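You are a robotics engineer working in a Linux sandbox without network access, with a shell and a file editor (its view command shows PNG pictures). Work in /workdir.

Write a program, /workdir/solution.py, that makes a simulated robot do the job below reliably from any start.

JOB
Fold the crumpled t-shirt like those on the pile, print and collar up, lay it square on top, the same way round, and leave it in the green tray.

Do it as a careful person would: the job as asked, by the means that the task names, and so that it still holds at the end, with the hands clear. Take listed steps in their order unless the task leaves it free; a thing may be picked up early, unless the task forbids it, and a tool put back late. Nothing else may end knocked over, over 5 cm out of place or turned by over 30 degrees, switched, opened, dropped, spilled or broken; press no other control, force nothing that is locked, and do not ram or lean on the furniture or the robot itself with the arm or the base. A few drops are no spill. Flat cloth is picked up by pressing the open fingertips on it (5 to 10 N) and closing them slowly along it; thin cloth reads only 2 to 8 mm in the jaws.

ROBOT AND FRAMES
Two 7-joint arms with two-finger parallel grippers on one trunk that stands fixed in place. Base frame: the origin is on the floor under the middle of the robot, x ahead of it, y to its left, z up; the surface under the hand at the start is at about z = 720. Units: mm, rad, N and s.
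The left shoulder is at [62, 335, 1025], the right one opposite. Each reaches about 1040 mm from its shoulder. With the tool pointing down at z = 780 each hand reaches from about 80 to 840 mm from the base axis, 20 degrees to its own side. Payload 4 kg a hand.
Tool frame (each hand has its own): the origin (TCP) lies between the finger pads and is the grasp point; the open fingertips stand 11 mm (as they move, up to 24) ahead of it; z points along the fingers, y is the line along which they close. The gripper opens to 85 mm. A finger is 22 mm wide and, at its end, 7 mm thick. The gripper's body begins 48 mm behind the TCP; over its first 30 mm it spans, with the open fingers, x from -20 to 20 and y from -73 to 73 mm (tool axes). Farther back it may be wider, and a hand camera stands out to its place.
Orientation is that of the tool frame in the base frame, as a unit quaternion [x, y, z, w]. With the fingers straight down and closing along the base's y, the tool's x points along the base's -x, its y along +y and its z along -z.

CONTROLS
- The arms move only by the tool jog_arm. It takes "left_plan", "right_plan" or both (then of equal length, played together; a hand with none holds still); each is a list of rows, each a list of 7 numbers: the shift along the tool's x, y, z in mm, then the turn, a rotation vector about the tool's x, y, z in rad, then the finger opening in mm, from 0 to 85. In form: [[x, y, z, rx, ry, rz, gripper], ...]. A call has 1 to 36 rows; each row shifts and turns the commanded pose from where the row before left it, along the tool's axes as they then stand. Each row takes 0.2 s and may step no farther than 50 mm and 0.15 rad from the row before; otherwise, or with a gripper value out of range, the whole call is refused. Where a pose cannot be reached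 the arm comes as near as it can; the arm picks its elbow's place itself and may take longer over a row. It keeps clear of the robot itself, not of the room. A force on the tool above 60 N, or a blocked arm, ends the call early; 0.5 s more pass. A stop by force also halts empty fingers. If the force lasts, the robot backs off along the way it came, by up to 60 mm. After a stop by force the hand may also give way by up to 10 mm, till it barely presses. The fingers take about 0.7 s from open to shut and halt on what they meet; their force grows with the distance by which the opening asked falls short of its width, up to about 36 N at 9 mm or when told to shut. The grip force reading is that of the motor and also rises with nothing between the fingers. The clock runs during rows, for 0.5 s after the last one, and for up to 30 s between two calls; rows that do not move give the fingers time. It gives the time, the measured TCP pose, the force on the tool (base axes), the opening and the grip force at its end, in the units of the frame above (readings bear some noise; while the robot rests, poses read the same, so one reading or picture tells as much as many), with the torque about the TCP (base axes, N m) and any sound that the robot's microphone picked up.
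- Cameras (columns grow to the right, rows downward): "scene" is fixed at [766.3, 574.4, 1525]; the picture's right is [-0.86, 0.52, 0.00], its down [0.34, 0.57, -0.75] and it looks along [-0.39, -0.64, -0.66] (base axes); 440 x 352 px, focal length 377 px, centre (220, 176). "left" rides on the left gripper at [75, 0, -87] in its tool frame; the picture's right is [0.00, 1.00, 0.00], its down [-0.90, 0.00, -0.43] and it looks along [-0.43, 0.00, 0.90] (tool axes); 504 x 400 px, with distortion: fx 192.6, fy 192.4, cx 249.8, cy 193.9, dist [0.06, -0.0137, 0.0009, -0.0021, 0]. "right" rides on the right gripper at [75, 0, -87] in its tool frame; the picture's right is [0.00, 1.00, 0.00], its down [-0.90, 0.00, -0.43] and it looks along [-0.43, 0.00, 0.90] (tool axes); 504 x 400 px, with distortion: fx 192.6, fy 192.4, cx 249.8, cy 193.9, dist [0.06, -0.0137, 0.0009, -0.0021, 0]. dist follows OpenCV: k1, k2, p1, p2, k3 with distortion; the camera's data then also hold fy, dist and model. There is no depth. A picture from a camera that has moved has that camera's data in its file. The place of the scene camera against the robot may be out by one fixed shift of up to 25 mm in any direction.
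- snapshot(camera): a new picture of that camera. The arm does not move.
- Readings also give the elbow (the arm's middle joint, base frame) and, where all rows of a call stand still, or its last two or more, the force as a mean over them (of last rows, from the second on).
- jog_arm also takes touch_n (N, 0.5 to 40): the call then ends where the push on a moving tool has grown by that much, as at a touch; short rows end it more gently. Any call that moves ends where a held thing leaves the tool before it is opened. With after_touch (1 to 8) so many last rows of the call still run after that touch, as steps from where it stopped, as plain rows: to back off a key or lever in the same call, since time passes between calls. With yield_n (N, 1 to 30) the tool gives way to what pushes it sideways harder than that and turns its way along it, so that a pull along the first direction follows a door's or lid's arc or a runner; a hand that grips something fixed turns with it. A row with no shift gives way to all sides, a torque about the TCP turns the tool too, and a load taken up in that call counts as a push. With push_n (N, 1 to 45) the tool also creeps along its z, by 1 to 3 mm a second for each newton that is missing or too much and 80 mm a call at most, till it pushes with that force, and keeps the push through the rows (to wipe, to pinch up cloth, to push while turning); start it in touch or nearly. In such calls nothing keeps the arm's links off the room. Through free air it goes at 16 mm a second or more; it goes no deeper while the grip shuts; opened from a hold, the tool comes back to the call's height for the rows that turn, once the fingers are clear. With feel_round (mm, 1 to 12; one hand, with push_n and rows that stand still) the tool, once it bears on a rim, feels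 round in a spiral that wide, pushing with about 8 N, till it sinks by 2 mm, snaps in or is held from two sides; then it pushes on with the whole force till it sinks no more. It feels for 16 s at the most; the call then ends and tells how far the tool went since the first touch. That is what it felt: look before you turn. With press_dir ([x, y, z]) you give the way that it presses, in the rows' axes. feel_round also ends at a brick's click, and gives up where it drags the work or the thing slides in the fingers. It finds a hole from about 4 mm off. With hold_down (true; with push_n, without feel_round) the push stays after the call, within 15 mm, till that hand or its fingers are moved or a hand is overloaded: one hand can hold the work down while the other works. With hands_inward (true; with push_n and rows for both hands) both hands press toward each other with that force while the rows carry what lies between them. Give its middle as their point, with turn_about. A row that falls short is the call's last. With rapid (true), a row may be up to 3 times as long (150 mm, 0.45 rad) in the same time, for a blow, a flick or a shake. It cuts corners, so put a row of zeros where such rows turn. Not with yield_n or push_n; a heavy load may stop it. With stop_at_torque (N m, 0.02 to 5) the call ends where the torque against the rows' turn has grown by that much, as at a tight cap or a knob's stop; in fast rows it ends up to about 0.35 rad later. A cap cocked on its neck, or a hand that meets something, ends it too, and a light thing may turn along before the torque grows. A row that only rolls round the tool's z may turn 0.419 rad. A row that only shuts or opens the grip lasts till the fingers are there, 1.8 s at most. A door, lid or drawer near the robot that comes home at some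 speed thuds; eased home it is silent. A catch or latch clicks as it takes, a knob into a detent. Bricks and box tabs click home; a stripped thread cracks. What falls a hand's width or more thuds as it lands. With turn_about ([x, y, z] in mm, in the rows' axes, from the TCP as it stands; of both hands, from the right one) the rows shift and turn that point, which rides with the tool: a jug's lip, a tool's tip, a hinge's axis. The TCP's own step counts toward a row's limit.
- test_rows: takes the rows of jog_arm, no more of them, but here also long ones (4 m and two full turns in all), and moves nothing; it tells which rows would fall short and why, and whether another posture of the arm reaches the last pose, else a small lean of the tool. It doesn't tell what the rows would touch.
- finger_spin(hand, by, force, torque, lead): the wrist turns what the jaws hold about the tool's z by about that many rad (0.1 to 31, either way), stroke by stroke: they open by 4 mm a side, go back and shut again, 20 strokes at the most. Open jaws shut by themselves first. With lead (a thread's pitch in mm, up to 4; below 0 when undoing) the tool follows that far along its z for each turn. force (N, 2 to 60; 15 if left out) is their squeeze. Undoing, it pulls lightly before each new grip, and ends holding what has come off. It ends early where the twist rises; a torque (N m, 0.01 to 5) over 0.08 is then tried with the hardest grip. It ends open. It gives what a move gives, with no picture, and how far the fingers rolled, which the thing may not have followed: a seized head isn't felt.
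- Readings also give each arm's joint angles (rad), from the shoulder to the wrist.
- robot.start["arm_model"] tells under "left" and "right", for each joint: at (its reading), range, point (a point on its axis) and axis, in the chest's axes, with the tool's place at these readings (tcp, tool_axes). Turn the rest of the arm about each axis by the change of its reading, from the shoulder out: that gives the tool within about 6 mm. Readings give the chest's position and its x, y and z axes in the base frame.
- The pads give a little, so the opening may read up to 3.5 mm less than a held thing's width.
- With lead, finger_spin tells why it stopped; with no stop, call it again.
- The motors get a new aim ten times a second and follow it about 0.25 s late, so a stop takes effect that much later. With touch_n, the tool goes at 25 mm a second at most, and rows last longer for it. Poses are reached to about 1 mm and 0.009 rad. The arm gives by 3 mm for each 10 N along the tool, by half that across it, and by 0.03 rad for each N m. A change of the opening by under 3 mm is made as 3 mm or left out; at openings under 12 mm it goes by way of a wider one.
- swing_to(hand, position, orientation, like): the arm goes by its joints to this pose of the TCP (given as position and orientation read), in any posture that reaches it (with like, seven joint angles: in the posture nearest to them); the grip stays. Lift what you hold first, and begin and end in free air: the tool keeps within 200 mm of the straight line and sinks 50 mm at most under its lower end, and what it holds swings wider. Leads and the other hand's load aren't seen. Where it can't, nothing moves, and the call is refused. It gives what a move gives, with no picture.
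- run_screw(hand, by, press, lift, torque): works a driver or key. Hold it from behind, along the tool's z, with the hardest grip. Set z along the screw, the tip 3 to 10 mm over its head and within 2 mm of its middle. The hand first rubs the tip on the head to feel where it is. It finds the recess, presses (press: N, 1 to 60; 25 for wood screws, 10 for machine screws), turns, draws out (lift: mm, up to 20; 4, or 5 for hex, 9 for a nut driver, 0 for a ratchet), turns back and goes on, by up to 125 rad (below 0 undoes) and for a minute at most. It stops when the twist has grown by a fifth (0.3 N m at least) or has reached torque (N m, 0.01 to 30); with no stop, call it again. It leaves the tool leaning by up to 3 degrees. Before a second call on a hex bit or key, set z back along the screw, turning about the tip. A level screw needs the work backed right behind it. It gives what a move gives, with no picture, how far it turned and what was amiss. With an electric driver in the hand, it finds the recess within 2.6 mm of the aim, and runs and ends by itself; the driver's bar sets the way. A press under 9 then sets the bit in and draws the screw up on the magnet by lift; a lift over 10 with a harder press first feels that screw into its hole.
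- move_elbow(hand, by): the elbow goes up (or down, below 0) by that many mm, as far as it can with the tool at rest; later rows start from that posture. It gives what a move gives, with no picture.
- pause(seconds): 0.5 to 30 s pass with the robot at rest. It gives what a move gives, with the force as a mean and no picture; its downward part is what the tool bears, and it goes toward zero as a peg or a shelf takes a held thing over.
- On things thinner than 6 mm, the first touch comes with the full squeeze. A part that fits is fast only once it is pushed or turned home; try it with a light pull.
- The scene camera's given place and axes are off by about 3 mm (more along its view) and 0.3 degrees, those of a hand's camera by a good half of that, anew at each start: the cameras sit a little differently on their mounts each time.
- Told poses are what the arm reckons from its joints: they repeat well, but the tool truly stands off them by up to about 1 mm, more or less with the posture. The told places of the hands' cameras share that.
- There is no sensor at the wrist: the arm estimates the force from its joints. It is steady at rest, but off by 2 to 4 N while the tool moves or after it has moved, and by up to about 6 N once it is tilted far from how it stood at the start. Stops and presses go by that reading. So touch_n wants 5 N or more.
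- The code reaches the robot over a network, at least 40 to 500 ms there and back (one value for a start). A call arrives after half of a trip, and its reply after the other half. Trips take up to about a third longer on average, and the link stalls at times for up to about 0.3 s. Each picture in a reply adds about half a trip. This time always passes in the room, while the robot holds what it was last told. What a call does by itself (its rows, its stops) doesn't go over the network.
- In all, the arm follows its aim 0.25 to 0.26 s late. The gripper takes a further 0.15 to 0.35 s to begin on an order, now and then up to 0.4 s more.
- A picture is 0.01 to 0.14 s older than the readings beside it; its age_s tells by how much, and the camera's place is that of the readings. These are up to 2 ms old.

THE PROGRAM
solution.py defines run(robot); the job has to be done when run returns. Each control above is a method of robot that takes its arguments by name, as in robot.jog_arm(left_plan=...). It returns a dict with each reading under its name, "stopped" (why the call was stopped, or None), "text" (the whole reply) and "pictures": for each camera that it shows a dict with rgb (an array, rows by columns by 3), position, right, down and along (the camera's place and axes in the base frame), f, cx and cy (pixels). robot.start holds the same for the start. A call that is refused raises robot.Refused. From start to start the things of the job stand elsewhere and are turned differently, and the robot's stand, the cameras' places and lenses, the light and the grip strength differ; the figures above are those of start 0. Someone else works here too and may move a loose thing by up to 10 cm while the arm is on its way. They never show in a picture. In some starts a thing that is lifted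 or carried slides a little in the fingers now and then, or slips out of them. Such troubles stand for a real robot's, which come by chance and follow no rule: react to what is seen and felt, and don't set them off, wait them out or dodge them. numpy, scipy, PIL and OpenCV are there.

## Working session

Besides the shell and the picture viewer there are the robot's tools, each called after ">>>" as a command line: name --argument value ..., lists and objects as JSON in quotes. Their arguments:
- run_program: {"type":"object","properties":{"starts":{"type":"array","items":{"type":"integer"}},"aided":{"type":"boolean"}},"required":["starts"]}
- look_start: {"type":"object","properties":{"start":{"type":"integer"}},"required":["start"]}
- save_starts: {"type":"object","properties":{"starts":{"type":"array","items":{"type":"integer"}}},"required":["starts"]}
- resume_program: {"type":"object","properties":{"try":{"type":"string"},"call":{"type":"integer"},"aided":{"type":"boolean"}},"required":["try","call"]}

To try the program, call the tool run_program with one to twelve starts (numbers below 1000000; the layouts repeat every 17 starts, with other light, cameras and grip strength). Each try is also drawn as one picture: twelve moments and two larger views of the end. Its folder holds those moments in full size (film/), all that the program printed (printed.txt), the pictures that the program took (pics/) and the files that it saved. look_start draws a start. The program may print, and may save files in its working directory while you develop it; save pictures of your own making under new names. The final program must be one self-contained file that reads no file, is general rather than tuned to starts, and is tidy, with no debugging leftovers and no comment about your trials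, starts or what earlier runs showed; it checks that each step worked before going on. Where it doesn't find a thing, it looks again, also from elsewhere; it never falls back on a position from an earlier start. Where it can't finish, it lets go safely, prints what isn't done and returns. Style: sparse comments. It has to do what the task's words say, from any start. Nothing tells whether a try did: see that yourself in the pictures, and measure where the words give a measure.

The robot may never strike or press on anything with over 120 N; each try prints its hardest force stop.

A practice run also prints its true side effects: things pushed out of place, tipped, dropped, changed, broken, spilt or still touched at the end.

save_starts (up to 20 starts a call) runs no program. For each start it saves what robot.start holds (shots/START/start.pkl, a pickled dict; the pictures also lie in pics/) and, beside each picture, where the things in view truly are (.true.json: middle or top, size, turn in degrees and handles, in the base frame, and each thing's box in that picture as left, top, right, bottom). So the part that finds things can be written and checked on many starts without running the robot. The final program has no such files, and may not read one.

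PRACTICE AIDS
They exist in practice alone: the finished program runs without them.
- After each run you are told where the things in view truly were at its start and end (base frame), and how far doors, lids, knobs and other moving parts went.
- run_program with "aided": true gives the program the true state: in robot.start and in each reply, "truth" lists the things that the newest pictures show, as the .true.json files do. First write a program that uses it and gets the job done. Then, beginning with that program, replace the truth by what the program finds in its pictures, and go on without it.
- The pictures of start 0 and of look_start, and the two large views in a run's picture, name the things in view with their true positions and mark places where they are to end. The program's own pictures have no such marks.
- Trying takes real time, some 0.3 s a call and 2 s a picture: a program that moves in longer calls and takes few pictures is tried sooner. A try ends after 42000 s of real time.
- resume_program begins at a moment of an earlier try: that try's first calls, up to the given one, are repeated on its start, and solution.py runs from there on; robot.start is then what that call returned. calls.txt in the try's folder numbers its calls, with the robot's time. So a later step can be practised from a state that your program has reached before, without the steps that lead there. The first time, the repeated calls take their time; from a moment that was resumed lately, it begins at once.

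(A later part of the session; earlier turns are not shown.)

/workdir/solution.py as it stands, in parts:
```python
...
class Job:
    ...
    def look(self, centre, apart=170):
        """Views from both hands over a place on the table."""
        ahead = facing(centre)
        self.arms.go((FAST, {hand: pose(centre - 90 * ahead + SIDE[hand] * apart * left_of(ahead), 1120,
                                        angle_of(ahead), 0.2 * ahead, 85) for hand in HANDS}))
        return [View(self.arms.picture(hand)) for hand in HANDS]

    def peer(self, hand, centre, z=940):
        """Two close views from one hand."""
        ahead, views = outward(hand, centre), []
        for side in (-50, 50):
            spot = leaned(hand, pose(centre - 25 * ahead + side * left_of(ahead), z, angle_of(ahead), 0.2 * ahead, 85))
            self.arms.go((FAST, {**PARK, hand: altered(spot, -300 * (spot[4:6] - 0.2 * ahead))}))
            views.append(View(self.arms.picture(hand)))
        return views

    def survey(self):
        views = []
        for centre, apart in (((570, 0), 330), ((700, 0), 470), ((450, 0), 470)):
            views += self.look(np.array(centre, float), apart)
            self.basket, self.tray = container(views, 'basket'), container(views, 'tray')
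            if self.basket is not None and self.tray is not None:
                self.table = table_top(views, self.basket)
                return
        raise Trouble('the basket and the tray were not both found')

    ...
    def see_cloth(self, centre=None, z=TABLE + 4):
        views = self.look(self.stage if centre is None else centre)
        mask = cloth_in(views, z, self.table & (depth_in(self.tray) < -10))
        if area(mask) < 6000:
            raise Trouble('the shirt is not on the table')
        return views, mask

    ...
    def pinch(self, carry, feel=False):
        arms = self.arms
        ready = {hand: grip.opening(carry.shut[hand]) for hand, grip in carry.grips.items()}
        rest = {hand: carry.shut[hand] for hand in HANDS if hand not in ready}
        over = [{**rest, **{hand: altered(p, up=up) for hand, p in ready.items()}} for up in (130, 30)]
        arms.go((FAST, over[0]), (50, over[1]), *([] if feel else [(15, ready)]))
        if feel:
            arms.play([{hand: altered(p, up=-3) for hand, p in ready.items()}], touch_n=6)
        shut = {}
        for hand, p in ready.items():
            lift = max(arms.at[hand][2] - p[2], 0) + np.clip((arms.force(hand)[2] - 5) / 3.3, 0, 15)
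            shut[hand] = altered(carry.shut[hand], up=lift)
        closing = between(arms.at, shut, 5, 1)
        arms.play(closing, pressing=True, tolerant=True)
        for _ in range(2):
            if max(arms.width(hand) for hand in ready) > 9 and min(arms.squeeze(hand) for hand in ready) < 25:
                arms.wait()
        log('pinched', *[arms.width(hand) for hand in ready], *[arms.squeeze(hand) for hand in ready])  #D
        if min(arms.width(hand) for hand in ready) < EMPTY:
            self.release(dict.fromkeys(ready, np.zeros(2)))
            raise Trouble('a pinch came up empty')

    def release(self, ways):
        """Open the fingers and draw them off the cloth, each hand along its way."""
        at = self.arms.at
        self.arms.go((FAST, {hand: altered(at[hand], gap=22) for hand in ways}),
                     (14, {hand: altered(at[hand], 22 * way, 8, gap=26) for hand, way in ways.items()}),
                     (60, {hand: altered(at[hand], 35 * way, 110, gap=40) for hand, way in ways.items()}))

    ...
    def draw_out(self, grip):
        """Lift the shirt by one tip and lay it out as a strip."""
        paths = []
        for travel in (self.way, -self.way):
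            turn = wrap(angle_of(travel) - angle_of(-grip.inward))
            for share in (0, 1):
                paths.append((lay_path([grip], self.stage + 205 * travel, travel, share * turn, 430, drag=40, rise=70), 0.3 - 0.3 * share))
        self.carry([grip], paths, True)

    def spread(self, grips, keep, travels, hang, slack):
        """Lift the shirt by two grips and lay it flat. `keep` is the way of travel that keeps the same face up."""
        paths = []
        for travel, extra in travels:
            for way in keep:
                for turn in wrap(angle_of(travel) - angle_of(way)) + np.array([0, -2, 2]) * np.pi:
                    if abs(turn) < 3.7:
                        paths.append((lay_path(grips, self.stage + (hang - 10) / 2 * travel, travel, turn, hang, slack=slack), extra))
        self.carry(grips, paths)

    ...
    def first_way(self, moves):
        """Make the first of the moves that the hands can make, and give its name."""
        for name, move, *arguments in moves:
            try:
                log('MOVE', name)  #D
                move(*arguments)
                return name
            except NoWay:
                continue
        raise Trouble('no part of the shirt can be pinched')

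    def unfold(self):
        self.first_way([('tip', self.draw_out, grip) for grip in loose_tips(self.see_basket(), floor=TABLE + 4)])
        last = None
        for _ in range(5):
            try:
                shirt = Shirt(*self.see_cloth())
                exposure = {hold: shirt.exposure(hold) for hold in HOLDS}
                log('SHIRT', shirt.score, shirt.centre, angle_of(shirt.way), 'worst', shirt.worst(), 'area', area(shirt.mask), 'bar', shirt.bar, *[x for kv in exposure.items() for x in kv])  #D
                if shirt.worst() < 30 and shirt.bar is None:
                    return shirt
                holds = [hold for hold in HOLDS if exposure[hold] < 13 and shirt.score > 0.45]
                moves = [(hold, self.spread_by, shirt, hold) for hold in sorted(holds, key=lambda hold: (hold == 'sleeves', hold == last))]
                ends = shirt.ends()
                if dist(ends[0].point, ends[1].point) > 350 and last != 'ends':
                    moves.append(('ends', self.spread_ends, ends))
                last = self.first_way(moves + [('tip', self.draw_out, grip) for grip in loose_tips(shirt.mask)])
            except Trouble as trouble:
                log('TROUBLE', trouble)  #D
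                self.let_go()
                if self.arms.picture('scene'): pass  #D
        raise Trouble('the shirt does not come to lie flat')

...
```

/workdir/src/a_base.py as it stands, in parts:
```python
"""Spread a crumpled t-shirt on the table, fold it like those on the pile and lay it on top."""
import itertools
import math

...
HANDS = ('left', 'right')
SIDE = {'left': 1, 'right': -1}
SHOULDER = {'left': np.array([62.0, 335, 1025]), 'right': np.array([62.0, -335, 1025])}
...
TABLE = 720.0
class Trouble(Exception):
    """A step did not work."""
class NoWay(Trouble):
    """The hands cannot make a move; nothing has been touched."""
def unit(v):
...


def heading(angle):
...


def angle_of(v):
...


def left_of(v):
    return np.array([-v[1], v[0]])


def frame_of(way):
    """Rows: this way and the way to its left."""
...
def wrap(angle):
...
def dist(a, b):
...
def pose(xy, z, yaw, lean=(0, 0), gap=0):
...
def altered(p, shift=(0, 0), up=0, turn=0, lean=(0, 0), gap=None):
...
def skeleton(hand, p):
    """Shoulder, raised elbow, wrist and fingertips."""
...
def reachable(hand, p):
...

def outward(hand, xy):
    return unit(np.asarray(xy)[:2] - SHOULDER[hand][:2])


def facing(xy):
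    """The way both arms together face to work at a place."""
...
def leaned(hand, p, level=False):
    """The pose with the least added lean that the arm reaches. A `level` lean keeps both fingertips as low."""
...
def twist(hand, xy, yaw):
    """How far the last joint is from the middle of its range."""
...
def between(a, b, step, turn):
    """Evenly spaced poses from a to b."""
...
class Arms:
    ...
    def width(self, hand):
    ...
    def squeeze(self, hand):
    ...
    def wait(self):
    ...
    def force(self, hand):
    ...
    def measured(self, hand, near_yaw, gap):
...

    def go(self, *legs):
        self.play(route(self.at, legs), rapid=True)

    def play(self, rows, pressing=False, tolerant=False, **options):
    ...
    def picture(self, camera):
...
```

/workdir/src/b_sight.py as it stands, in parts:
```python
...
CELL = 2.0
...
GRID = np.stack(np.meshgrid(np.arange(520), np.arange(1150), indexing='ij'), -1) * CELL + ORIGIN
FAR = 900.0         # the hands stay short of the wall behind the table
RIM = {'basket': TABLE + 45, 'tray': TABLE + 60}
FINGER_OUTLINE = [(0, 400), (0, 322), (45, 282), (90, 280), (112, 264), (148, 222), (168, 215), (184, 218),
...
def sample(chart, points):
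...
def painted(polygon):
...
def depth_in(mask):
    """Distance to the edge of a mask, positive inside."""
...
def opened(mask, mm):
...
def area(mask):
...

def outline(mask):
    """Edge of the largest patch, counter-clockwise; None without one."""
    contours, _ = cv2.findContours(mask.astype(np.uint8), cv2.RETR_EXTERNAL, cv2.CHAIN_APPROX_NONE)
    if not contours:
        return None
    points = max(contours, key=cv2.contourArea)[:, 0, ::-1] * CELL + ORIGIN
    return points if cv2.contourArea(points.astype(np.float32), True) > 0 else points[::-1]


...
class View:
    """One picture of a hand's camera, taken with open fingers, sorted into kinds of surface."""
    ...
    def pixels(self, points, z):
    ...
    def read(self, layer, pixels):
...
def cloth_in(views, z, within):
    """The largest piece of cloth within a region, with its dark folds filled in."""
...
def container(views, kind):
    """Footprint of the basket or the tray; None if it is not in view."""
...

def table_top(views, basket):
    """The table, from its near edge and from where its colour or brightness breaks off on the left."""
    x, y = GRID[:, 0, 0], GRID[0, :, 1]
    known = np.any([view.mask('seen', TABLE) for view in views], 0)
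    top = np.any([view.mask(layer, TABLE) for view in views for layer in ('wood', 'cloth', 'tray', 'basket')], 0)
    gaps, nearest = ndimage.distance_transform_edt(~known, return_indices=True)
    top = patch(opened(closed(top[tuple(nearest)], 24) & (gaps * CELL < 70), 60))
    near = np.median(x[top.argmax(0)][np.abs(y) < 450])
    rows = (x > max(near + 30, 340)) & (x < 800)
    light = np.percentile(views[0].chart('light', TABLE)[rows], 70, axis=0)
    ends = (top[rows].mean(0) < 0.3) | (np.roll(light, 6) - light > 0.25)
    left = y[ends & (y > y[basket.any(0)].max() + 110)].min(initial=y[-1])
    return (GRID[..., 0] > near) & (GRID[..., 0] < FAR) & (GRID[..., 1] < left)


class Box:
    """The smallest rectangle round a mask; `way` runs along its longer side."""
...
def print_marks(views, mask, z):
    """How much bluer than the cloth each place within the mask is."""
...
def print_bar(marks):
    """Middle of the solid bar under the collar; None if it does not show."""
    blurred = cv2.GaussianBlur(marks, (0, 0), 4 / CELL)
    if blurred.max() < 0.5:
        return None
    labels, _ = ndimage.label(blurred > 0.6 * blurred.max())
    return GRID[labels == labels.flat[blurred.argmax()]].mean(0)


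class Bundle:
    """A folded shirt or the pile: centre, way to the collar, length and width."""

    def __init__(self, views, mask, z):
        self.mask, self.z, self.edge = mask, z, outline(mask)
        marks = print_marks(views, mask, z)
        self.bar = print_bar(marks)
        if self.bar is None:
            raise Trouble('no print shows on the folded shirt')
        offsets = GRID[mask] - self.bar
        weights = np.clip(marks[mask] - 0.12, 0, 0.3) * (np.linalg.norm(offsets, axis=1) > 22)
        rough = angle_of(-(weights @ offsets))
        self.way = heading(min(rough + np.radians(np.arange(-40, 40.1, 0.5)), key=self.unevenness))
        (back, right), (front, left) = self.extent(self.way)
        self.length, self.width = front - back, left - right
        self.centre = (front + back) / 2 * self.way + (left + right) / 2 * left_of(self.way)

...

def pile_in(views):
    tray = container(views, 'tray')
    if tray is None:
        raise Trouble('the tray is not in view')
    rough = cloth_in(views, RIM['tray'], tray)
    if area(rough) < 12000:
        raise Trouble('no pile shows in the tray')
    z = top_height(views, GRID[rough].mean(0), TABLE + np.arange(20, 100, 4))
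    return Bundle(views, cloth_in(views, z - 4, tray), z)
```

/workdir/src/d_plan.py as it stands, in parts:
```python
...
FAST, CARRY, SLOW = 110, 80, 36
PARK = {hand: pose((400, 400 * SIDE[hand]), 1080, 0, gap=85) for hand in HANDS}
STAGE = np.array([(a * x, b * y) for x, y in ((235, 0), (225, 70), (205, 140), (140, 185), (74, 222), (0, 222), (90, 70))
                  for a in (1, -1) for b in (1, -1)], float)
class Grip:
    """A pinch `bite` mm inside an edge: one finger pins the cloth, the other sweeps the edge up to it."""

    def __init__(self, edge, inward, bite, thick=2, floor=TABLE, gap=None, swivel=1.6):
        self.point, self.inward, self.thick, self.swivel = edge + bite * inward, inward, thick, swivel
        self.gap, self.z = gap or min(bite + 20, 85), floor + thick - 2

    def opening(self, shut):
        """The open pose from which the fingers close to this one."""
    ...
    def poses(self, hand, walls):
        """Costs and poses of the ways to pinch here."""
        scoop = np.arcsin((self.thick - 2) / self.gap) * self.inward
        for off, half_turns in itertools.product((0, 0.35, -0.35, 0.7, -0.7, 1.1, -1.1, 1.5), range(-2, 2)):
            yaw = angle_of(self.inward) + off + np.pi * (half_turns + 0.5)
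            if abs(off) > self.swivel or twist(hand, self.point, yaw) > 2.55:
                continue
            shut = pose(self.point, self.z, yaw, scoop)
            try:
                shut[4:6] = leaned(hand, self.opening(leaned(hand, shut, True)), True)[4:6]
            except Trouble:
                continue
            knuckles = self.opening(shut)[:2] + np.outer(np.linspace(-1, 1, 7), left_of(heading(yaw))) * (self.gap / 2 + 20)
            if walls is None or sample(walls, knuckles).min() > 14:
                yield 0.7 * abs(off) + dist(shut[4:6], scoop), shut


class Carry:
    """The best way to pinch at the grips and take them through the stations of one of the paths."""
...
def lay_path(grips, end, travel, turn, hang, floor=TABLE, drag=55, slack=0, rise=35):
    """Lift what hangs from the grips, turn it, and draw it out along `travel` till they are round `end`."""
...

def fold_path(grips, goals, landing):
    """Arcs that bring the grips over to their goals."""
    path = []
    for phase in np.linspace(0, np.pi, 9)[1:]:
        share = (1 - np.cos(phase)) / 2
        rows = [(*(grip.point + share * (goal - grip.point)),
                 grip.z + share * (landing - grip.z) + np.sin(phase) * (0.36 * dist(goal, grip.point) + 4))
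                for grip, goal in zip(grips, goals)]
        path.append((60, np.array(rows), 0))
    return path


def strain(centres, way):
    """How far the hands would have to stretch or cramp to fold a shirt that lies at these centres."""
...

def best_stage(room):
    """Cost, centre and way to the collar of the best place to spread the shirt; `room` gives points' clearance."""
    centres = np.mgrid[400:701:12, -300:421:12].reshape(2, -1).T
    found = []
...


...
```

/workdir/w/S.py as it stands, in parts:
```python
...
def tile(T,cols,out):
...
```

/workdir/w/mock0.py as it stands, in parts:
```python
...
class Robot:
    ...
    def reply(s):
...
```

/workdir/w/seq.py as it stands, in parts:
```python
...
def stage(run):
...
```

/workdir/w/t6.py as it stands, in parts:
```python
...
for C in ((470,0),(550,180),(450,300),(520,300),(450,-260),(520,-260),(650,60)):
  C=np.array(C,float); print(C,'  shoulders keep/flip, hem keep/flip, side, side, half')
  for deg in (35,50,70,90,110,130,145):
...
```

```bash
cd /workdir; python3 - <<'E'
s=open('src/a_base.py').read()
s=s.replace("import itertools\n","import contextlib\nimport itertools\n")
s=s.replace("""def outward(hand, xy):""","""def hand_for(xy):
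    return 'left' if xy[1] > 0 else 'right'


def outward(hand, xy):""")
s=s.replace("""    def go(self, *legs):
""","""    def raise_elbows(self):
        \"\"\"Bring the arms back to the elbow-up posture that the plans assume, with the hands at rest.\"\"\"
        for hand in HANDS:
            joints = self.state[hand + '_joint angles']
            elbow = skeleton(hand, self.at[hand])[1]
            with contextlib.suppress(self.robot.Refused):
                if max(abs(joints[0]), abs(joints[2])) > 2.1:
                    azimuth = angle_of(outward(hand, self.at[hand]))
                    like = [-SIDE[hand] * azimuth, 0.5, 0, joints[3], 0, 1.2, -SIDE[hand] * (self.at[hand][3] - azimuth)]
                    self.state = self.robot.swing_to(hand=hand, position=list(map(float, self.state[hand + '_position'])),
                                                     orientation=list(map(float, self.state[hand + '_orientation'])),
                                                     like=list(map(float, like)))
                    log('SWING', hand); log_move(self, [self.at], {})  #D
                sag = float(elbow[2] - self.state[hand + '_elbow'][2])
                if dist(elbow, self.state[hand + '_elbow']) > 90 and sag > 5:
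                    self.state = self.robot.move_elbow(hand=hand, by=sag)
                    log('ELBOW', hand, sag); log_move(self, [self.at], {})  #D

    def go(self, *legs):
""")
open('src/a_base.py','w').write(s)

s=open('src/b_sight.py').read()
s=s.replace("""FAR = 900.0         # the hands stay short of the wall behind the table
""","""FAR, RIGHT = 900.0, -570.0      # nothing is moved nearer to the walls than this
""")
s=s.replace("def table_top(views, basket):","def table_top(views, things):")
s=s.replace("""    left = y[ends & (y > y[basket.any(0)].max() + 110)].min(initial=y[-1])
    return (GRID[..., 0] > near) & (GRID[..., 0] < FAR) & (GRID[..., 1] < left)""","""    taken = y[things.any(0)]
    left, right = y[ends & (y > taken.max() + 110)].min(initial=y[-1]), min(RIGHT, taken.min())
    return (GRID[..., 0] > near) & (GRID[..., 0] < FAR) & (GRID[..., 1] < left) & (GRID[..., 1] > right)""")
s=s.replace("""def outline(mask):""","""def middle_of(mask):
    return GRID[mask].mean(0)


def outline(mask):""")
s=s.replace("return GRID[labels == labels.flat[blurred.argmax()]].mean(0)","return middle_of(labels == labels.flat[blurred.argmax()])")
s=s.replace("GRID[rough].mean(0)","middle_of(rough)")
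s=s.replace("""    def __init__(self, views, mask, z):
        self.mask, self.z, self.edge = mask, z, outline(mask)""","""    def __init__(self, views, mask, z, way=None):
        self.mask, self.z, self.edge = mask, z, outline(mask)""")
s=s.replace("""        rough = angle_of(-(weights @ offsets))
""","""        rough = angle_of(-(weights @ offsets) if way is None else way)
""")
s=s.replace("""def pile_in(views):
    tray = container(views, 'tray')
    if tray is None:
        raise Trouble('the tray is not in view')
    rough""","""def pile_in(views, tray):
    rough""")
open('src/b_sight.py','w').write(s)
E
cat > src/c_shirt.py <<'E'
# ---------------------------------------------------------------- the shirt's shape
# Shirt coordinates: from its middle toward the collar, and to the left of that.

HEM, ARMPIT, CUFF, SLEEVE = (-194, 143), (29, 145), (29, 178), (86, 224)
SHOULDER_TIP, NECK, BAR = (162, 119), (196, 48), (108, 0)
HALF_OUTLINE = np.array([HEM, ARMPIT, CUFF, SLEEVE, (138, 160), SHOULDER_TIP, NECK, (185, 0)], float)
HOME = np.array([600.0, 0.0])
HOLDS = {'hem': (HEM, (0.8, -0.6)), 'shoulders': (SHOULDER_TIP, (-0.92, -0.4)), 'sleeves': (SLEEVE, (0, -1))}


def beads(ring, spacing):
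    """Evenly spaced points on a counter-clockwise ring, and the inward way at each."""
    loop = np.vstack([ring, ring[:1]])
    run = np.append(0, np.cumsum(np.linalg.norm(np.diff(loop, axis=0), axis=1)))
    marks = np.arange(0, run[-1], spacing)

    def at(shift):
        return np.stack([np.interp(marks + shift, run, column, period=run[-1]) for column in loop.T], 1)

    tangent = at(10) - at(-10)
    tangent /= np.maximum(np.linalg.norm(tangent, axis=1, keepdims=True), 1e-6)
    return (at(-3) + at(0) + at(3)) / 3, tangent[:, ::-1] * [-1, 1]


class Pattern:
    """The outline of the flat shirt, its sides folded in to these distances from the middle."""

    def __init__(self, left=np.inf, right=np.inf):
        whole = painted(np.vstack([HALF_OUTLINE * [1, -1], HALF_OUTLINE[-2::-1]]) + HOME)
        mask = whole & (GRID[..., 1] < left) & (GRID[..., 1] > -right)
        self.depth = cv2.GaussianBlur(depth_in(mask), (0, 0), 1.5)
        self.slope = np.stack(np.gradient(self.depth, CELL), -1)
        self.rim = beads(outline(mask), 5)[0] - HOME

    def likeness(self, points, inward):
        """For edge points in shirt coordinates: how well each lies on the outline, and how deep inside it."""
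        depth = sample(self.depth, points + HOME)
        agrees = (sample(self.slope, points + HOME) * inward).sum(-1) > 0.6
        return agrees * np.clip(1.15 - np.abs(depth) / 20, 0, 1), depth

    def score(self, points, inward):
        match, depth = self.likeness(points, inward)
        return match.mean(-1) - 0.5 * (depth < -22).mean(-1)

    def refined(self, edge, inward, centre, angle):
        for _ in range(12):
            frame = frame_of(heading(angle))
            points = (edge - centre) @ frame.T
            match, depth = self.likeness(points, inward @ frame.T)
            slope = sample(self.slope, points + HOME)
            rates = np.column_stack([slope, (slope * points[:, ::-1] * [-1, 1]).sum(1) / 150])
            step = np.linalg.solve(rates.T * match @ rates + np.eye(3), rates.T @ (match * depth))
            centre, angle = centre + step[:2] @ frame, angle + step[2] / 150
        frame = frame_of(heading(angle))
        return self.score((edge - centre) @ frame.T, inward @ frame.T), centre, angle


class Shirt:
    """The cloth on the table, and the place of the pattern that explains most of its edge."""

    def __init__(self, views, mask, pattern, near=None):
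        self.views, self.mask, self.pattern, self.depth = views, mask, pattern, depth_in(mask)
        self.edge, inward = beads(outline(mask), 5)
        self.bar = print_bar(print_marks(views, mask, TABLE + 4))
        middle, shifts = middle_of(mask), np.mgrid[-168:169:14, -168:169:14].reshape(2, -1).T
        guesses = []
        for angle in np.radians(np.arange(0, 360, 6)) if near is None else angle_of(near) + np.radians(np.arange(-30, 31, 6)):
            frame = frame_of(heading(angle))
            scores = pattern.score((self.edge[::4] - middle) @ frame.T + shifts[:, None], inward[::4] @ frame.T)
            scores += self.bar_bonus(middle - shifts @ frame, angle)
            guesses.append((scores.max(), middle - shifts[scores.argmax()] @ frame, angle))
        guesses.sort(key=lambda guess: -guess[0])
        fits = [pattern.refined(self.edge, inward, *guess[1:]) for guess in guesses[:14]]
        self.score, self.centre, angle = max(((score + self.bar_bonus(centre, angle), centre, angle)
                                              for score, centre, angle in fits), key=lambda fit: fit[0])
        self.way = heading(angle)
        self.frame = frame_of(self.way)

    def bar_bonus(self, centre, angle):
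        if self.bar is None:
            return 0
        return 0.12 * (np.linalg.norm(centre + BAR[0] * heading(angle) - self.bar, axis=-1) < 24)

    def place(self, point):
        return self.centre + np.asarray(point) @ self.frame

    def local(self, points):
        return (points - self.centre) @ self.frame.T

    def exposure(self, hold):
        """Mean distance of the pattern's edge from the cloth's edge, round the worse of the two places to hold."""
        rim = self.pattern.rim
        return max(np.abs(sample(self.depth, self.place(rim[np.linalg.norm(rim - point, axis=1) < 45]))).mean()
                   for point in np.multiply(HOLDS[hold][0], [[1, 1], [1, -1]]))

    def flaw(self):
        """Greatest distance between the edges of the pattern and the cloth; sleeves may be curled."""
        rim = self.pattern.rim
        body = rim[(rim[:, 0] < ARMPIT[0] - 10) | (np.abs(rim[:, 1]) < 130)]
        return -float(min(sample(self.depth, self.place(body)).min(),
                          sample(self.pattern.depth, self.local(self.edge) + HOME).min()))

    def wrinkles(self):
        """Depth of the darkest shading on the body."""
        spots = np.stack(np.mgrid[-170:165:2, -120:121:2], -1)
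        light = np.mean([view.read('light', view.pixels(self.place(spots), TABLE + 4)) for view in self.views], 0)
        shade = cv2.GaussianBlur(light, (0, 0), 8) - cv2.GaussianBlur(light, (0, 0), 2)
        return np.percentile(shade[(spots[..., 0] < 10) | (np.abs(spots[..., 1]) < 85)], 99)

    def flat_on_its_face(self, leeway):
        across = self.local(self.edge)[:, 1]
        return (self.bar is None and self.flaw() < 20 * leeway and self.wrinkles() < 0.055 * leeway ** 2
                and min(across.max(), -across.min()) > ARMPIT[1] + 15)

    def grip_at(self, point, inward, bite, **options):
        """A grip on the cloth's edge nearest to a point of the pattern."""
        inward = unit(inward) @ self.frame
        target = self.place(point) - 8 * inward
        return Grip(self.edge[np.linalg.norm(self.edge - target, axis=1).argmin()], inward, bite, **options)

    def grips(self, hold):
        point, inward = HOLDS[hold]
        return [self.grip_at(np.multiply(point, [1, side]), np.multiply(inward, [1, side]), 22) for side in (1, -1)]

    def ends(self):
        """Grips at the two places of the edge that lie farthest apart."""
        spans = np.linalg.norm(self.edge[:, None] - self.edge, axis=2)
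        return [tip_grip(self.mask, self.edge[i]) for i in np.unravel_index(spans.argmax(), spans.shape)]


def tip_grip(mask, tip, **options):
    points = GRID[mask]
    return Grip(tip, unit(points[np.linalg.norm(points - tip, axis=1) < 40].mean(0) - tip), 22, **options)


def loose_tips(mask, **options):
    """Grips on the parts that stick out farthest from a heap, best first."""
    edge, _ = beads(outline(mask), 5)
    reach = np.linalg.norm(edge - middle_of(mask), axis=1) - 0.7 * sample(depth_in(opened(mask, 100)), edge)
    peaks = np.flatnonzero(reach == ndimage.maximum_filter1d(reach, 15, mode='wrap'))
    return [tip_grip(mask, edge[i], **options) for i in sorted(peaks, key=lambda i: -reach[i])]
E
python3 - <<'E'
s=open('/workdir/src/d_plan.py').read()
s=s.replace("PARK = {hand: pose((400, 400 * SIDE[hand]), 1080, 0, gap=85) for hand in HANDS}","PARK = {hand: pose((470, 400 * SIDE[hand]), 1040, 0, gap=85) for hand in HANDS}")
s=s.replace("""    def __init__(self, edge, inward, bite, thick=2, floor=TABLE, gap=None, swivel=1.6):
        self.point, self.inward, self.thick, self.swivel = edge + bite * inward, inward, thick, swivel
        self.gap, self.z = gap or min(bite + 20, 85), floor + thick - 2
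""","""    def __init__(self, edge, inward, bite, z=TABLE, swivel=1.6):
        self.point, self.inward, self.gap, self.z, self.swivel = edge + bite * inward, inward, bite + 20, z, swivel
""")
s=s.replace("        scoop = np.arcsin((self.thick - 2) / self.gap) * self.inward\n","")
s=s.replace("shut = pose(self.point, self.z, yaw, scoop)","shut = pose(self.point, self.z, yaw)")
s=s.replace("dist(shut[4:6], scoop), shut","math.hypot(*shut[4:6]), shut")
s=s.replace("def fold_path(grips, goals, landing):","def fold_path(grips, goals, landing, arch=0.36):").replace("(0.36 * dist(goal","(arch * dist(goal")
a=s.index("def best_stage(room):")
s=s[:a]+'''def stages(table):
    """Costs, centres and long ways of the places on the table where the hands could spread and fold the shirt."""
    centres, on_table, found = np.mgrid[400:701:12, -300:421:12].reshape(2, -1).T, depth_in(table), []
    for angle in np.radians(np.arange(40, 141, 10)):
        way = heading(angle)
        cost = crowding(on_table, centres[:, None] + STAGE @ frame_of(way), 29)
        cost += 70 * np.abs(angle - np.pi / 2 - np.arctan2(centres[:, 1], centres[:, 0]))
        cost += 0.03 * np.linalg.norm(centres - [510, 0], axis=1) + 0.25 * np.clip(np.abs(centres[:, 1]) - 100, 0, None)
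        cost += np.minimum(strain(centres, way), strain(centres, -way))
        found.append(np.column_stack([cost, centres, np.tile(way, (len(cost), 1))]))
    found = np.vstack(found)
    found = found[found[:, 0].argsort()[:4000]]
    return found[:, 0], found[:, 1:3], found[:, 3:]


def crowding(room, outlines, margin):
    return 0.3 * np.clip(margin - sample(room, outlines).min(-1), 0, None) ** 2


def slides(mask, table):
    """The shifts that keep the basket or the tray on the table and within one hand's reach."""
    rim, middle, on_table = outline(mask)[::5], middle_of(mask), depth_in(table)
    shifts = [np.array([x, side * y], float) for x in (0, -70, 70, 140) for side in (1, -1) for y in range(80, 561, 30)]
    return [np.zeros(2)] + [
        shift for shift in shifts if sample(on_table, rim + shift).min() > -15
        and any(dist(middle, shoulder[:2]) < 760 and 340 < dist(middle + shift, shoulder[:2]) < 660 for shoulder in SHOULDER.values())]


def arrange(table, bins):
    """How far to slide the basket and then the tray aside, and the centre and long way of the stage that this leaves."""
    base, centres, ways = stages(table)
    outlines = centres[:, None] + STAGE[:, :1] * ways[:, None] + STAGE[:, 1:] * ways[:, None, ::-1] * [-1, 1]
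    room, costs = {kind: -depth_in(mask) for kind, mask in bins.items()}, {}
    for kind, margin, effort in (('basket', 46, 15), ('tray', 54, 25)):
        costs[kind] = [(shift, crowding(room[kind], outlines - shift, margin) + effort * shift.any() + 0.03 * math.hypot(*shift))
                       for shift in slides(bins[kind], table)]
    rim, steps, options = outline(bins['basket'])[::8], np.linspace(0.25, 1, 4)[:, None, None], []
    for (first, one), (second, other) in itertools.product(costs['basket'], costs['tray']):
        if (first.any() and sample(room['tray'], rim + steps * first).min() < 20
                or second.any() and sample(room['tray'], rim + first - steps * second).min() < 20):
            continue
        total = base + one + other
        options.append((total.min(), {'basket': first, 'tray': second}, centres[total.argmin()], ways[total.argmin()]))
    log('arrange', *[min(options, key=lambda option: option[0])[0], options[0][0]])  #D
    return min(options, key=lambda option: option[0])[1:]


def rim_hold(kind, box, centre, turn, heap):
    """The hand, and its poses on the rim before and after it slides a container to this centre and turns it."""
    off_cloth, turned, options = -depth_in(heap), frame_of(heading(turn)), []
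    for normal, half in zip((*frame_of(box.way), *-frame_of(box.way)), np.tile(box.size / 2, 2)):
        for along, hand in itertools.product((0, -35, 35, -70, 70), HANDS):
            arm = (half - 3) * normal + along * left_of(normal)
            spot, goal = box.centre + arm, centre + arm @ turned
            if sample(off_cloth, spot) < 24 or max(spot[0], goal[0]) > FAR - 60:
                continue
            for cost, p in Grip(spot, -normal, 0, RIM[kind] - 22, swivel=0).poses(hand, None):
                end = pose(goal, p[2], p[3] + turn, p[4:6] @ turned)
                if reachable(hand, end) and twist(hand, goal, end[3]) < 2.55:
                    lever = abs(arm @ left_of(unit(centre - box.centre)))
                    away = max(dist(xy, (450, 300 * SIDE[hand])) for xy in (spot, goal))
                    options.append((cost + 0.1 * abs(p[3]) + 0.003 * lever + 0.002 * away, hand, p, end))
    if not options:
        raise NoWay(f'the {kind} cannot be slid there')
    return min(options, key=lambda option: option[0])[1:]
'''
open('/workdir/src/d_plan.py','w').write(s)
E
cat > src/e_job.py <<'E'
# ---------------------------------------------------------------- the job

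EMPTY = 1.0         # shut fingers read less than this with nothing in them
ATTEMPTS = 1


class Job:
    def __init__(self, robot):
        self.arms, self.flat = Arms(robot), Pattern()
        self.bins, self.homes = {}, {}
        self.table = self.stage = self.way = self.pile = None
        self.in_basket, self.tips_taken, self.leeway = True, 0, 1.0

    # ---- looking

    def look(self, centre, apart=170):
        """Views from both hands over a place on the table."""
        ahead = facing(centre)
        self.arms.go((FAST, {hand: pose(centre - 90 * ahead + SIDE[hand] * apart * left_of(ahead), 1120,
                                        angle_of(ahead), 0.2 * ahead, 85) for hand in HANDS}))
        return [View(self.arms.picture(hand)) for hand in HANDS]

    def peer(self, centre):
        """Two close views from one hand."""
        hand = hand_for(centre)
        ahead, views = outward(hand, centre), []
        for side in (-50, 50):
            spot = leaned(hand, pose(centre - 25 * ahead + side * left_of(ahead), 940, angle_of(ahead), 0.2 * ahead, 85))
            self.arms.go((FAST, {**PARK, hand: altered(spot, -300 * (spot[4:6] - 0.2 * ahead))}))
            views.append(View(self.arms.picture(hand)))
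        return views

    def survey(self):
        views = []
        for centre, apart in (((570, 0), 330), ((700, 0), 470), ((450, 0), 470)):
            views += self.look(np.array(centre, float), apart)
            bins = {kind: container(views, kind) for kind in RIM}
            if all(mask is not None for mask in bins.values()):
                self.bins, self.table = bins, table_top(views, bins['basket'] | bins['tray'])
                return
        raise Trouble('the basket and the tray were not both found')

    def see(self, kind):
        """Close views of the basket or the tray, wherever it stands now."""
        for _ in range(3):
            expected = middle_of(self.bins[kind])
            views = self.peer(expected)
            found = container(views, kind)
            if found is None:
                self.survey()
                continue
            self.bins[kind] = found
            if dist(middle_of(found), expected) < 45:
                return views
        raise Trouble(f'the {kind} is not found')

    def see_pile(self):
        self.pile = pile_in(self.see('tray'), self.bins['tray'])
        log('pile', self.pile.centre, angle_of(self.pile.way), self.pile.length, self.pile.width, self.pile.z, (self.pile.bar - self.pile.centre) @ frame_of(self.pile.way).T)  #D

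    def see_cloth(self, centre, z=TABLE + 4):
        """Views and outline of the cloth on the bare table; the outline is None without any."""
        bare = self.table & (depth_in(self.bins['tray'] | self.bins['basket']) < -10)
        for _ in range(2):
            views = self.look(centre)
            mask = cloth_in(views, z, bare)
            if area(mask) < 9000:
                return views, None
            seen_from, centre = centre, np.clip(middle_of(mask), (420, -300), (700, 300))
            if dist(centre, seen_from) < 150:
                break
        return views, mask

    def walls(self):
        return np.minimum(*(np.abs(depth_in(mask)) for mask in self.bins.values()))

    # ---- pinching and carrying

    def pinch(self, carry, feel):
        arms = self.arms
        ready = {hand: grip.opening(carry.shut[hand]) for hand, grip in carry.grips.items()}
        rest = {hand: carry.shut[hand] for hand in HANDS if hand not in ready}
        over = [{**rest, **{hand: altered(p, up=up) for hand, p in ready.items()}} for up in (130, feel or 30)]
        arms.go((FAST, over[0]))
        arms.raise_elbows()
        arms.go((50, over[1]), *([] if feel else [(15, ready)]))
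        if feel:
            arms.play([{hand: altered(p, up=-3) for hand, p in ready.items()}], touch_n=6)
        shut = {}
        for hand, p in ready.items():
            lift = max(arms.at[hand][2] - p[2], 0) + np.clip((arms.force(hand)[2] - 5) / 3.3, 0, 15)
            shut[hand] = altered(carry.shut[hand], up=lift)
        arms.play(between(arms.at, shut, 5, 1), pressing=True, tolerant=True)
        for _ in range(2):
            if max(arms.width(hand) for hand in ready) > 9 and min(arms.squeeze(hand) for hand in ready) < 25:
                arms.wait()
        log('pinched', *[arms.width(hand) for hand in ready], *[arms.squeeze(hand) for hand in ready])  #D
        if min(arms.width(hand) for hand in ready) < EMPTY:
            raise Trouble('a pinch came up empty')

    def release(self, ways):
        """Open the fingers and draw them off the cloth, each hand along its way."""
        at = self.arms.at
        self.arms.go((FAST, {hand: altered(at[hand], gap=22) for hand in ways}),
                     (14, {hand: altered(at[hand], 22 * way, 8, gap=26) for hand, way in ways.items()}),
                     (60, {hand: altered(at[hand], 35 * way, 110, gap=40) for hand, way in ways.items()}))

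    def carry(self, grips, paths, feel=0):
        """Pinch, follow the best of the paths and let go. The last `feel` mm down to the cloth go by touch."""
        carry = Carry(self.arms.at, grips, paths, self.walls())
        self.pinch(carry, feel)
        self.arms.go(*carry.legs)
        self.arms.picture('scene')  #D
        log('carried', *[self.arms.width(hand) for hand in carry.grips])  #D
        if min(self.arms.width(hand) for hand in carry.grips) < EMPTY:
            raise Trouble('the shirt slipped from the fingers')
        self.release({hand: unit(carry.legs[-1][1][hand][:2] - carry.legs[-3][1][hand][:2]) for hand in carry.grips})

    def let_go(self):
        """Set down on the stage whatever hangs from the hands, open them and lift them clear."""
        arms = self.arms
        holding = [hand for hand in HANDS if arms.at[hand][6] == 0 and arms.at[hand][2] > TABLE + 120]
        with contextlib.suppress(Trouble):
            if holding:
                shift = self.stage - np.mean([arms.at[hand][:2] for hand in holding], 0)
                over = {hand: pose(arms.at[hand][:2] + shift, max(arms.at[hand][2], 1000), arms.at[hand][3]) for hand in holding}
                arms.go((CARRY, {**PARK, **over}), (60, {hand: pose(p, TABLE + 60, p[3]) for hand, p in over.items()}))
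        with contextlib.suppress(Trouble):
            arms.play([{hand: altered(p, gap=max(p[6], 30)) for hand, p in arms.at.items()}], tolerant=True)
            arms.go((60, {hand: altered(p, up=max(0, 900 - p[2])) for hand, p in arms.at.items()}))
            arms.raise_elbows()

    # ---- making room

    def slide(self, kind, views, centre, way):
        """Take the basket or the tray by its rim and slide it to this place and way round."""
        arms, box = self.arms, Box(self.bins[kind])
        turn = wrap(2 * (angle_of(way) - angle_of(box.way))) / 2
        hand, start, end = rim_hold(kind, box, centre, turn, cloth_in(views, RIM[kind] - 30, self.bins[kind]))
        arms.go((FAST, {**PARK, hand: altered(start, up=150, gap=34)}), (60, {hand: altered(start, up=35, gap=34)}))
        arms.play([{hand: altered(start, gap=34)}], touch_n=12)
        if arms.at[hand][2] > start[2] + 8:
            raise Trouble(f'the fingers met something at the rim of the {kind}')
        arms.go((FAST, {hand: start}))
        if arms.width(hand) < EMPTY:
            raise Trouble(f'the fingers missed the rim of the {kind}')
        self.homes.setdefault(kind, box)
        arms.go((40, {hand: end}), (40, {hand: end}))
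        arms.go((FAST, {hand: altered(end, gap=30)}), (60, {hand: altered(end, up=120, gap=30)}))
        self.bins[kind] = painted(centre + (outline(self.bins[kind]) - box.centre) @ frame_of(heading(turn)))

    def make_room(self):
        """Slide the basket, and the tray if need be, off a stage on which the shirt can lie flat."""
        self.see_pile()
        for _ in range(4):
            views = self.see('basket')
            shifts, self.stage, self.way = arrange(self.table, self.bins)
            log('stage', shifts['basket'], self.stage, angle_of(self.way), 'tray', shifts['tray'])  #D
            try:
                for kind, shift in shifts.items():
                    if shift.any():
                        self.move_to(kind, Box(self.bins[kind]).centre + shift, Box(self.bins[kind]).way, views if kind == 'basket' else None)
                return
            except Trouble as trouble:
                log('TROUBLE', trouble)  #D
                self.let_go()
                self.see('tray')
        raise Trouble('no room could be made on the table')

    def move_to(self, kind, centre, way, views=None):
        self.slide(kind, views or self.see(kind), centre, way)
        self.see(kind)
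        box = Box(self.bins[kind])
        log('slid', kind, box.centre - centre, box.way @ left_of(way))  #D
        if dist(box.centre, centre) > 20 or abs(box.way @ left_of(way)) > 0.2:
            raise Trouble(f'the {kind} did not go where it was slid')

    def put_back(self, kind):
        home = self.homes[kind]
        for _ in range(3):
            try:
                return self.move_to(kind, home.centre, home.way)
            except Trouble as trouble:
                log('TROUBLE', trouble)  #D
                self.let_go()
        print(f'Not done: the {kind} is not back in its place.')

    # ---- spreading

    def draw_out(self, grip, feel=30):
        """Lift the shirt by one tip and lay it out as a strip."""
        paths = []
        for travel in (self.way, -self.way):
            turn = wrap(angle_of(travel) - angle_of(-grip.inward))
            for share in (0, 1):
                paths.append((lay_path([grip], self.stage + 205 * travel, travel, share * turn, 430, drag=40, rise=70), 0.3 - 0.3 * share))
        self.carry([grip], paths, feel)

    def spread(self, grips, keep, travels, hang, slack):
        """Lift the shirt by two grips and lay it flat. `keep` is the way of travel that keeps the same face up."""
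        paths = []
        for travel, extra in travels:
            for way in keep:
                for turn in wrap(angle_of(travel) - angle_of(way)) + np.array([0, -2, 2]) * np.pi:
                    if abs(turn) < 3.7:
                        paths.append((lay_path(grips, self.stage + (hang - 10) / 2 * travel, travel, turn, hang, slack=slack), extra))
        self.carry(grips, paths)

    def spread_by(self, shirt, hold):
        grips = shirt.grips(hold)
        collar = -1 if hold == 'hem' else 1
        out = collar * left_of(unit(grips[1].point - grips[0].point))
        travels = [(collar * way, 0.02 * strain(self.stage[None], way)[0]) for way in (self.way, -self.way)]
        hang = {'hem': 365, 'shoulders': 335, 'sleeves': 275}[hold]
        self.spread(grips, [out if shirt.bar is None else -out], travels, hang, 6)

    def spread_ends(self, grips):
        out = left_of(unit(grips[1].point - grips[0].point))
        self.spread(grips, [out, -out], [(left_of(self.way), 0), (-left_of(self.way), 0)], 290, 15)

    def first_way(self, moves):
        """Make the first of the moves that the hands can make, and give its name."""
        for name, move, *arguments in moves:
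            with contextlib.suppress(NoWay):
                log('MOVE', name)  #D
                move(*arguments)
                return name
        raise Trouble('no part of the shirt can be pinched')

    def tip_moves(self, mask, **options):
        """Moves that draw the shirt out by a tip; another tip comes first each time."""
        tips = loose_tips(mask, **options)
        first = self.tips_taken % min(len(tips), 3)
        self.tips_taken += 1
        return [('tip', self.draw_out, grip) for grip in tips[first:] + tips[:first]]

    def fetch(self):
        """Bring the shirt to the stage from the basket or from the tray."""
        heap = cloth_in(self.see('basket'), TABLE + 12, self.bins['basket'])
        if area(heap) > 5000:
            self.first_way(self.tip_moves(heap, z=TABLE + 4))
            self.in_basket, self.tips_taken = False, 0
            return
        self.in_basket = False
        raise Trouble('the shirt is not found')

    def unfold(self):
        """Spread the shirt until it lies flat on its face."""
        last = None
        for _ in range(7):
            try:
                views, mask = (None, None) if self.in_basket else self.see_cloth(self.stage)
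                if mask is None:
                    self.fetch()
                    continue
                shirt = Shirt(views, mask, self.flat)
                log('SHIRT', shirt.score, shirt.centre, angle_of(shirt.way), 'flaw', shirt.flaw(), 'wr', 100 * shirt.wrinkles(), 'area', area(shirt.mask), 'bar', shirt.bar, *[x for h in HOLDS for x in (h, shirt.exposure(h))])  #D
                if shirt.flat_on_its_face(self.leeway):
                    return shirt
                holds = [hold for hold in HOLDS if shirt.exposure(hold) < 12 and shirt.score > 0.47]
                moves = [(hold, self.spread_by, shirt, hold) for hold in sorted(holds, key=lambda hold: (hold == 'sleeves', hold == last))]
                ends = shirt.ends()
                if dist(ends[0].point, ends[1].point) > 350 and last != 'ends':
                    moves.append(('ends', self.spread_ends, ends))
                last = self.first_way(moves) if moves else self.first_way(self.tip_moves(mask))
            except Trouble as trouble:
                log('TROUBLE', trouble)  #D
                self.let_go()
        raise Trouble('the shirt does not come to lie flat')

    # ---- folding

    def see_folded(self, shirt, pattern):
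        views, mask = self.see_cloth(shirt.centre)
        if mask is None:
            raise Trouble('the shirt is not on the table')
        shirt = Shirt(views, mask, pattern, shirt.way)
        log('FOLDED', shirt.score, shirt.centre, angle_of(shirt.way), 'flaw', shirt.flaw())  #D
        if shirt.flaw() > 20 * self.leeway + 20:
            raise Trouble('a side fold came out crooked')
        return shirt

    def fold_side(self, shirt, side, half):
        grips = [shirt.grip_at((HEM[0] + 24, side * HEM[1]), (0, -side), 16),
                 shirt.grip_at((SLEEVE[0], side * SLEEVE[1]), (0, -side), 24)]
        goals = [shirt.place((along, side * (2 * half - 6) - across)) for along, across in (shirt.local(grip.point) for grip in grips)]
        self.carry(grips, [(fold_path(grips, goals, TABLE + 12), 0)])

    def fold_over(self, shirt):
        grips = [shirt.grip_at((186, side * 68), (-1, 0), 28, swivel=0.8) for side in (1, -1)]
        goals = [shirt.place(shirt.local(grip.point) * [-1, 1]) for grip in grips]
        self.carry(grips, [(fold_path(grips, goals, TABLE + 20, VARIANT['arch']), 0)])

    def fold(self, shirt):
        """Fold both sides in and the collar over to the hem."""
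        half = self.pile.width / 2 + 5
        self.fold_side(shirt, 1, half)
        shirt = self.see_folded(shirt, Pattern(half))
        self.fold_side(shirt, -1, half)
        shirt = self.see_folded(shirt, Pattern(half, half))
        self.fold_over(shirt)
        views, mask = self.see_cloth(shirt.place((-100, 0)), TABLE + 12)
        if mask is None:
            raise Trouble('the shirt is not on the table')
        bundle = Bundle(views, mask, TABLE + 20, -shirt.way)
        log('BUNDLE', bundle.centre, angle_of(bundle.way), bundle.length, bundle.width, (bundle.bar - bundle.centre) @ frame_of(bundle.way).T)  #D
        self.peer(bundle.centre)  #D
        return bundle

    def stack(self, bundle):
        self.see_pile()
        end = VARIANT['end']
        out = end * bundle.way
        bite = 38 if end > 0 else 30
        grip = Grip(bundle.centre + bundle.length / 2 * out, -out, bite, swivel=0)
        travel, reach = end * self.pile.way, bundle.length / 2 - bite
        turns = wrap(angle_of(travel) - angle_of(out)) + np.array([0, -2, 2]) * np.pi
        self.carry([grip], [(lay_path([grip], self.pile.centre + reach * travel, travel, turn, bundle.length - bite,
                                      self.pile.z + 2, VARIANT['drag'], rise=75), 0) for turn in turns])
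        self.see('tray')

    def work(self):
        self.survey()
        self.make_room()
        for attempt in range(ATTEMPTS):
            self.leeway = 1 + 0.15 * attempt
            try:
                return self.stack(self.fold(self.unfold()))
            except Trouble as trouble:
                log('TROUBLE', trouble)  #D
                if attempt == ATTEMPTS - 1:
                    raise
                self.let_go()


def run(robot):
    debug_start(robot)  #D
    job = Job(robot)
    job.arms.play([{'right': altered(job.arms.at['right'], gap=0)}], tolerant=True); job.arms.wait(); log('EMPTY', job.arms.width('right'), job.arms.squeeze('right'))  #D
    try:
        job.work()
    except Trouble as trouble:
        print(f'Not done: {trouble}.')
        job.let_go()
    for kind in reversed(list(job.homes)):
        job.put_back(kind)
    with contextlib.suppress(Trouble):
        job.arms.go((FAST, PARK))
E
cat > src/debug.py <<'E'


import time as _time, os as _os
_T = {'real': _time.time(), 't': 0}
VARIANT = {}
def debug_start(robot):
    _os.makedirs('/tmp/variants', exist_ok=True)
    for n in range(9999):
        try: _os.mkdir('/tmp/variants/%d' % n); break
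        except FileExistsError: pass
    VARIANT.update(end=(-1, 1)[n % 2], drag=(25, 70)[n // 2 % 2], arch=(0.36, 0.26)[n % 3 == 0])
    log('VARIANT', VARIANT)
def _f(v): return ' '.join(str(int(round(x))) if abs(x) > 9 else '%.2f' % x for x in np.nan_to_num(np.ravel(v), posinf=9999))
def log(*a):
    with open('log.txt', 'a') as f: print(*[_f(x) if isinstance(x, (np.ndarray, float, np.floating)) else x for x in a], file=f)
def log_move(arms, track, options):
    L = arms.state; now = _time.time()
    log(' . t%.1f dt%.1f r%.0f n%d' % (L['t'], L['t'] - _T['t'], now - _T['real'], len(track)), *[
        '%s[%s e%.0f F%s w%.1f g%.0f el%.0f]' % (h[0], _f(g[:4])+' l%.2f' % math.hypot(*g[4:6]), dist(arms.measured(h, g[3], 0)[:3], g[:3]), ','.join('%.0f' % x for x in arms.force(h)), arms.width(h), arms.squeeze(h), dist(L[h + '_elbow'], skeleton(h, g)[1])) for h, g in track[-1].items()], (L['stopped'] or '')[:90])
    log('  joints', *[' '.join('%.2f' % x for x in L[h + '_joint angles']) + ' |' for h in HANDS])
    _T.update(real=now, t=L['t'])
    for ln in L['text'].split('\n'):
        if ln and not ln.startswith(('t:', 'left_', 'right_', 'chest', 'left joints', 'right joints', 'stopped', 'stops so far')): log('    >', ln[:250])
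def log_snap(camera, reply):
    for x in reply.get('truth') or []:
        if x['name'] == 'yellow t-shirt' and camera != 'scene':
            line = ' '.join('%s=%s' % (k, _f(v) if not isinstance(v, str) else v) for k, v in x.items() if k not in ('name', 'box', 'corners'))
            if line != _T.get('line'): log('  truth', line)
            _T['line'] = line
E
cat w/mock0.py
```

```text
import sys,pickle,json,runpy,os,copy; sys.path.insert(0,'/workdir/w')
from kin import *
class Robot:
    class Refused(Exception): pass
    def __init__(s,n):
        s.start=pickle.load(open(f'/workdir/shots/{n}/start.pkl','rb')); s.K={h:Kin(s.start,h) for h in ('left','right')}; s.q={h:s.K[h].at for h in s.K}
        s.truth=sum([json.load(open(f'/workdir/shots/{n}/pics/000_{c}.true.json'))['things'] for c in ('scene','left','right')],[])
        s.start['truth']=s.truth; s.t=0; s.w={'left':85,'right':85}
    def reply(s):
        L={'t':round(s.t,1),'stopped':None,'text':'','pictures':{}}
        for h in s.K:
            p,R,P,_=s.K[h].fk(s.q[h]); L.update({h+'_position':p.round(1).tolist(),h+'_orientation':Rot.from_matrix(R).as_quat().tolist(),h+'_contact_force':[0,0,0],h+'_width':max(4,s.w[h]),h+'_grip_force':0,h+'_joint angles':s.q[h].tolist(),h+'_elbow':P[3].tolist()})
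        return L
    def jog_arm(s,left_plan=None,right_plan=None,rapid=False,**kw):
        if left_plan and right_plan: assert len(left_plan)==len(right_plan)
        for h,P in (('left',left_plan),('right',right_plan)):
            if not P: continue
            assert len(P)<=36; json.dumps(P)
            p,R,_,_=s.K[h].fk(s.q[h]); k=3 if rapid else 1; worst=0
            for r in P:
                assert np.linalg.norm(r[:3])<=50*k and np.linalg.norm(r[3:6])<=(.419 if abs(r[3])+abs(r[4])<1e-9 and k==1 else .15*k) and 0<=r[6]<=85,r
                p=p+R@np.array(r[:3]); R=R@rv(r[3:6]); s.q[h],e,a,_=s.K[h].ik(s.q[h],p,R,6); worst=max(worst,e+300*a); s.w[h]=r[6]
            if worst>3: print('MOCK short',h,round(worst),p.round(),s.q[h].round(2))
        s.t+=.2*len(left_plan or right_plan)+.7
        return s.reply()
    def pause(s,seconds): s.t+=seconds; return s.reply()
    def snapshot(s,camera):
        s.t+=.3
        x=[t for t in s.truth if t['name']=='yellow t-shirt']
        h=max(s.K,key=lambda h:(s.w[h]<10,s.K[h].fk(s.q[h])[0][2])); p=s.K[h].fk(s.q[h])[0]
        for t in x:
            if s.w[h]<10: t['own_corners']=(p+np.array([[30,40,-200],[0,-40,-250],[0,0,-300],[-40,0,-280]])).tolist()
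            else: t['own_corners']=[[400,150,724],[400,-150,724],[700,-200,724],[700,200,724]]
        return {'stopped':None,'text':'','pictures':{camera:s.start['pictures'][camera]},'truth':s.truth}
if __name__=='__main__':
    os.makedirs('/tmp/mock',exist_ok=True); os.chdir('/tmp/mock')
    for n in sys.argv[1:]:
        r=Robot(int(n)); runpy.run_path('/workdir/solution.py')['run'](r); print('start',n,'mock time',round(r.t,1))
```

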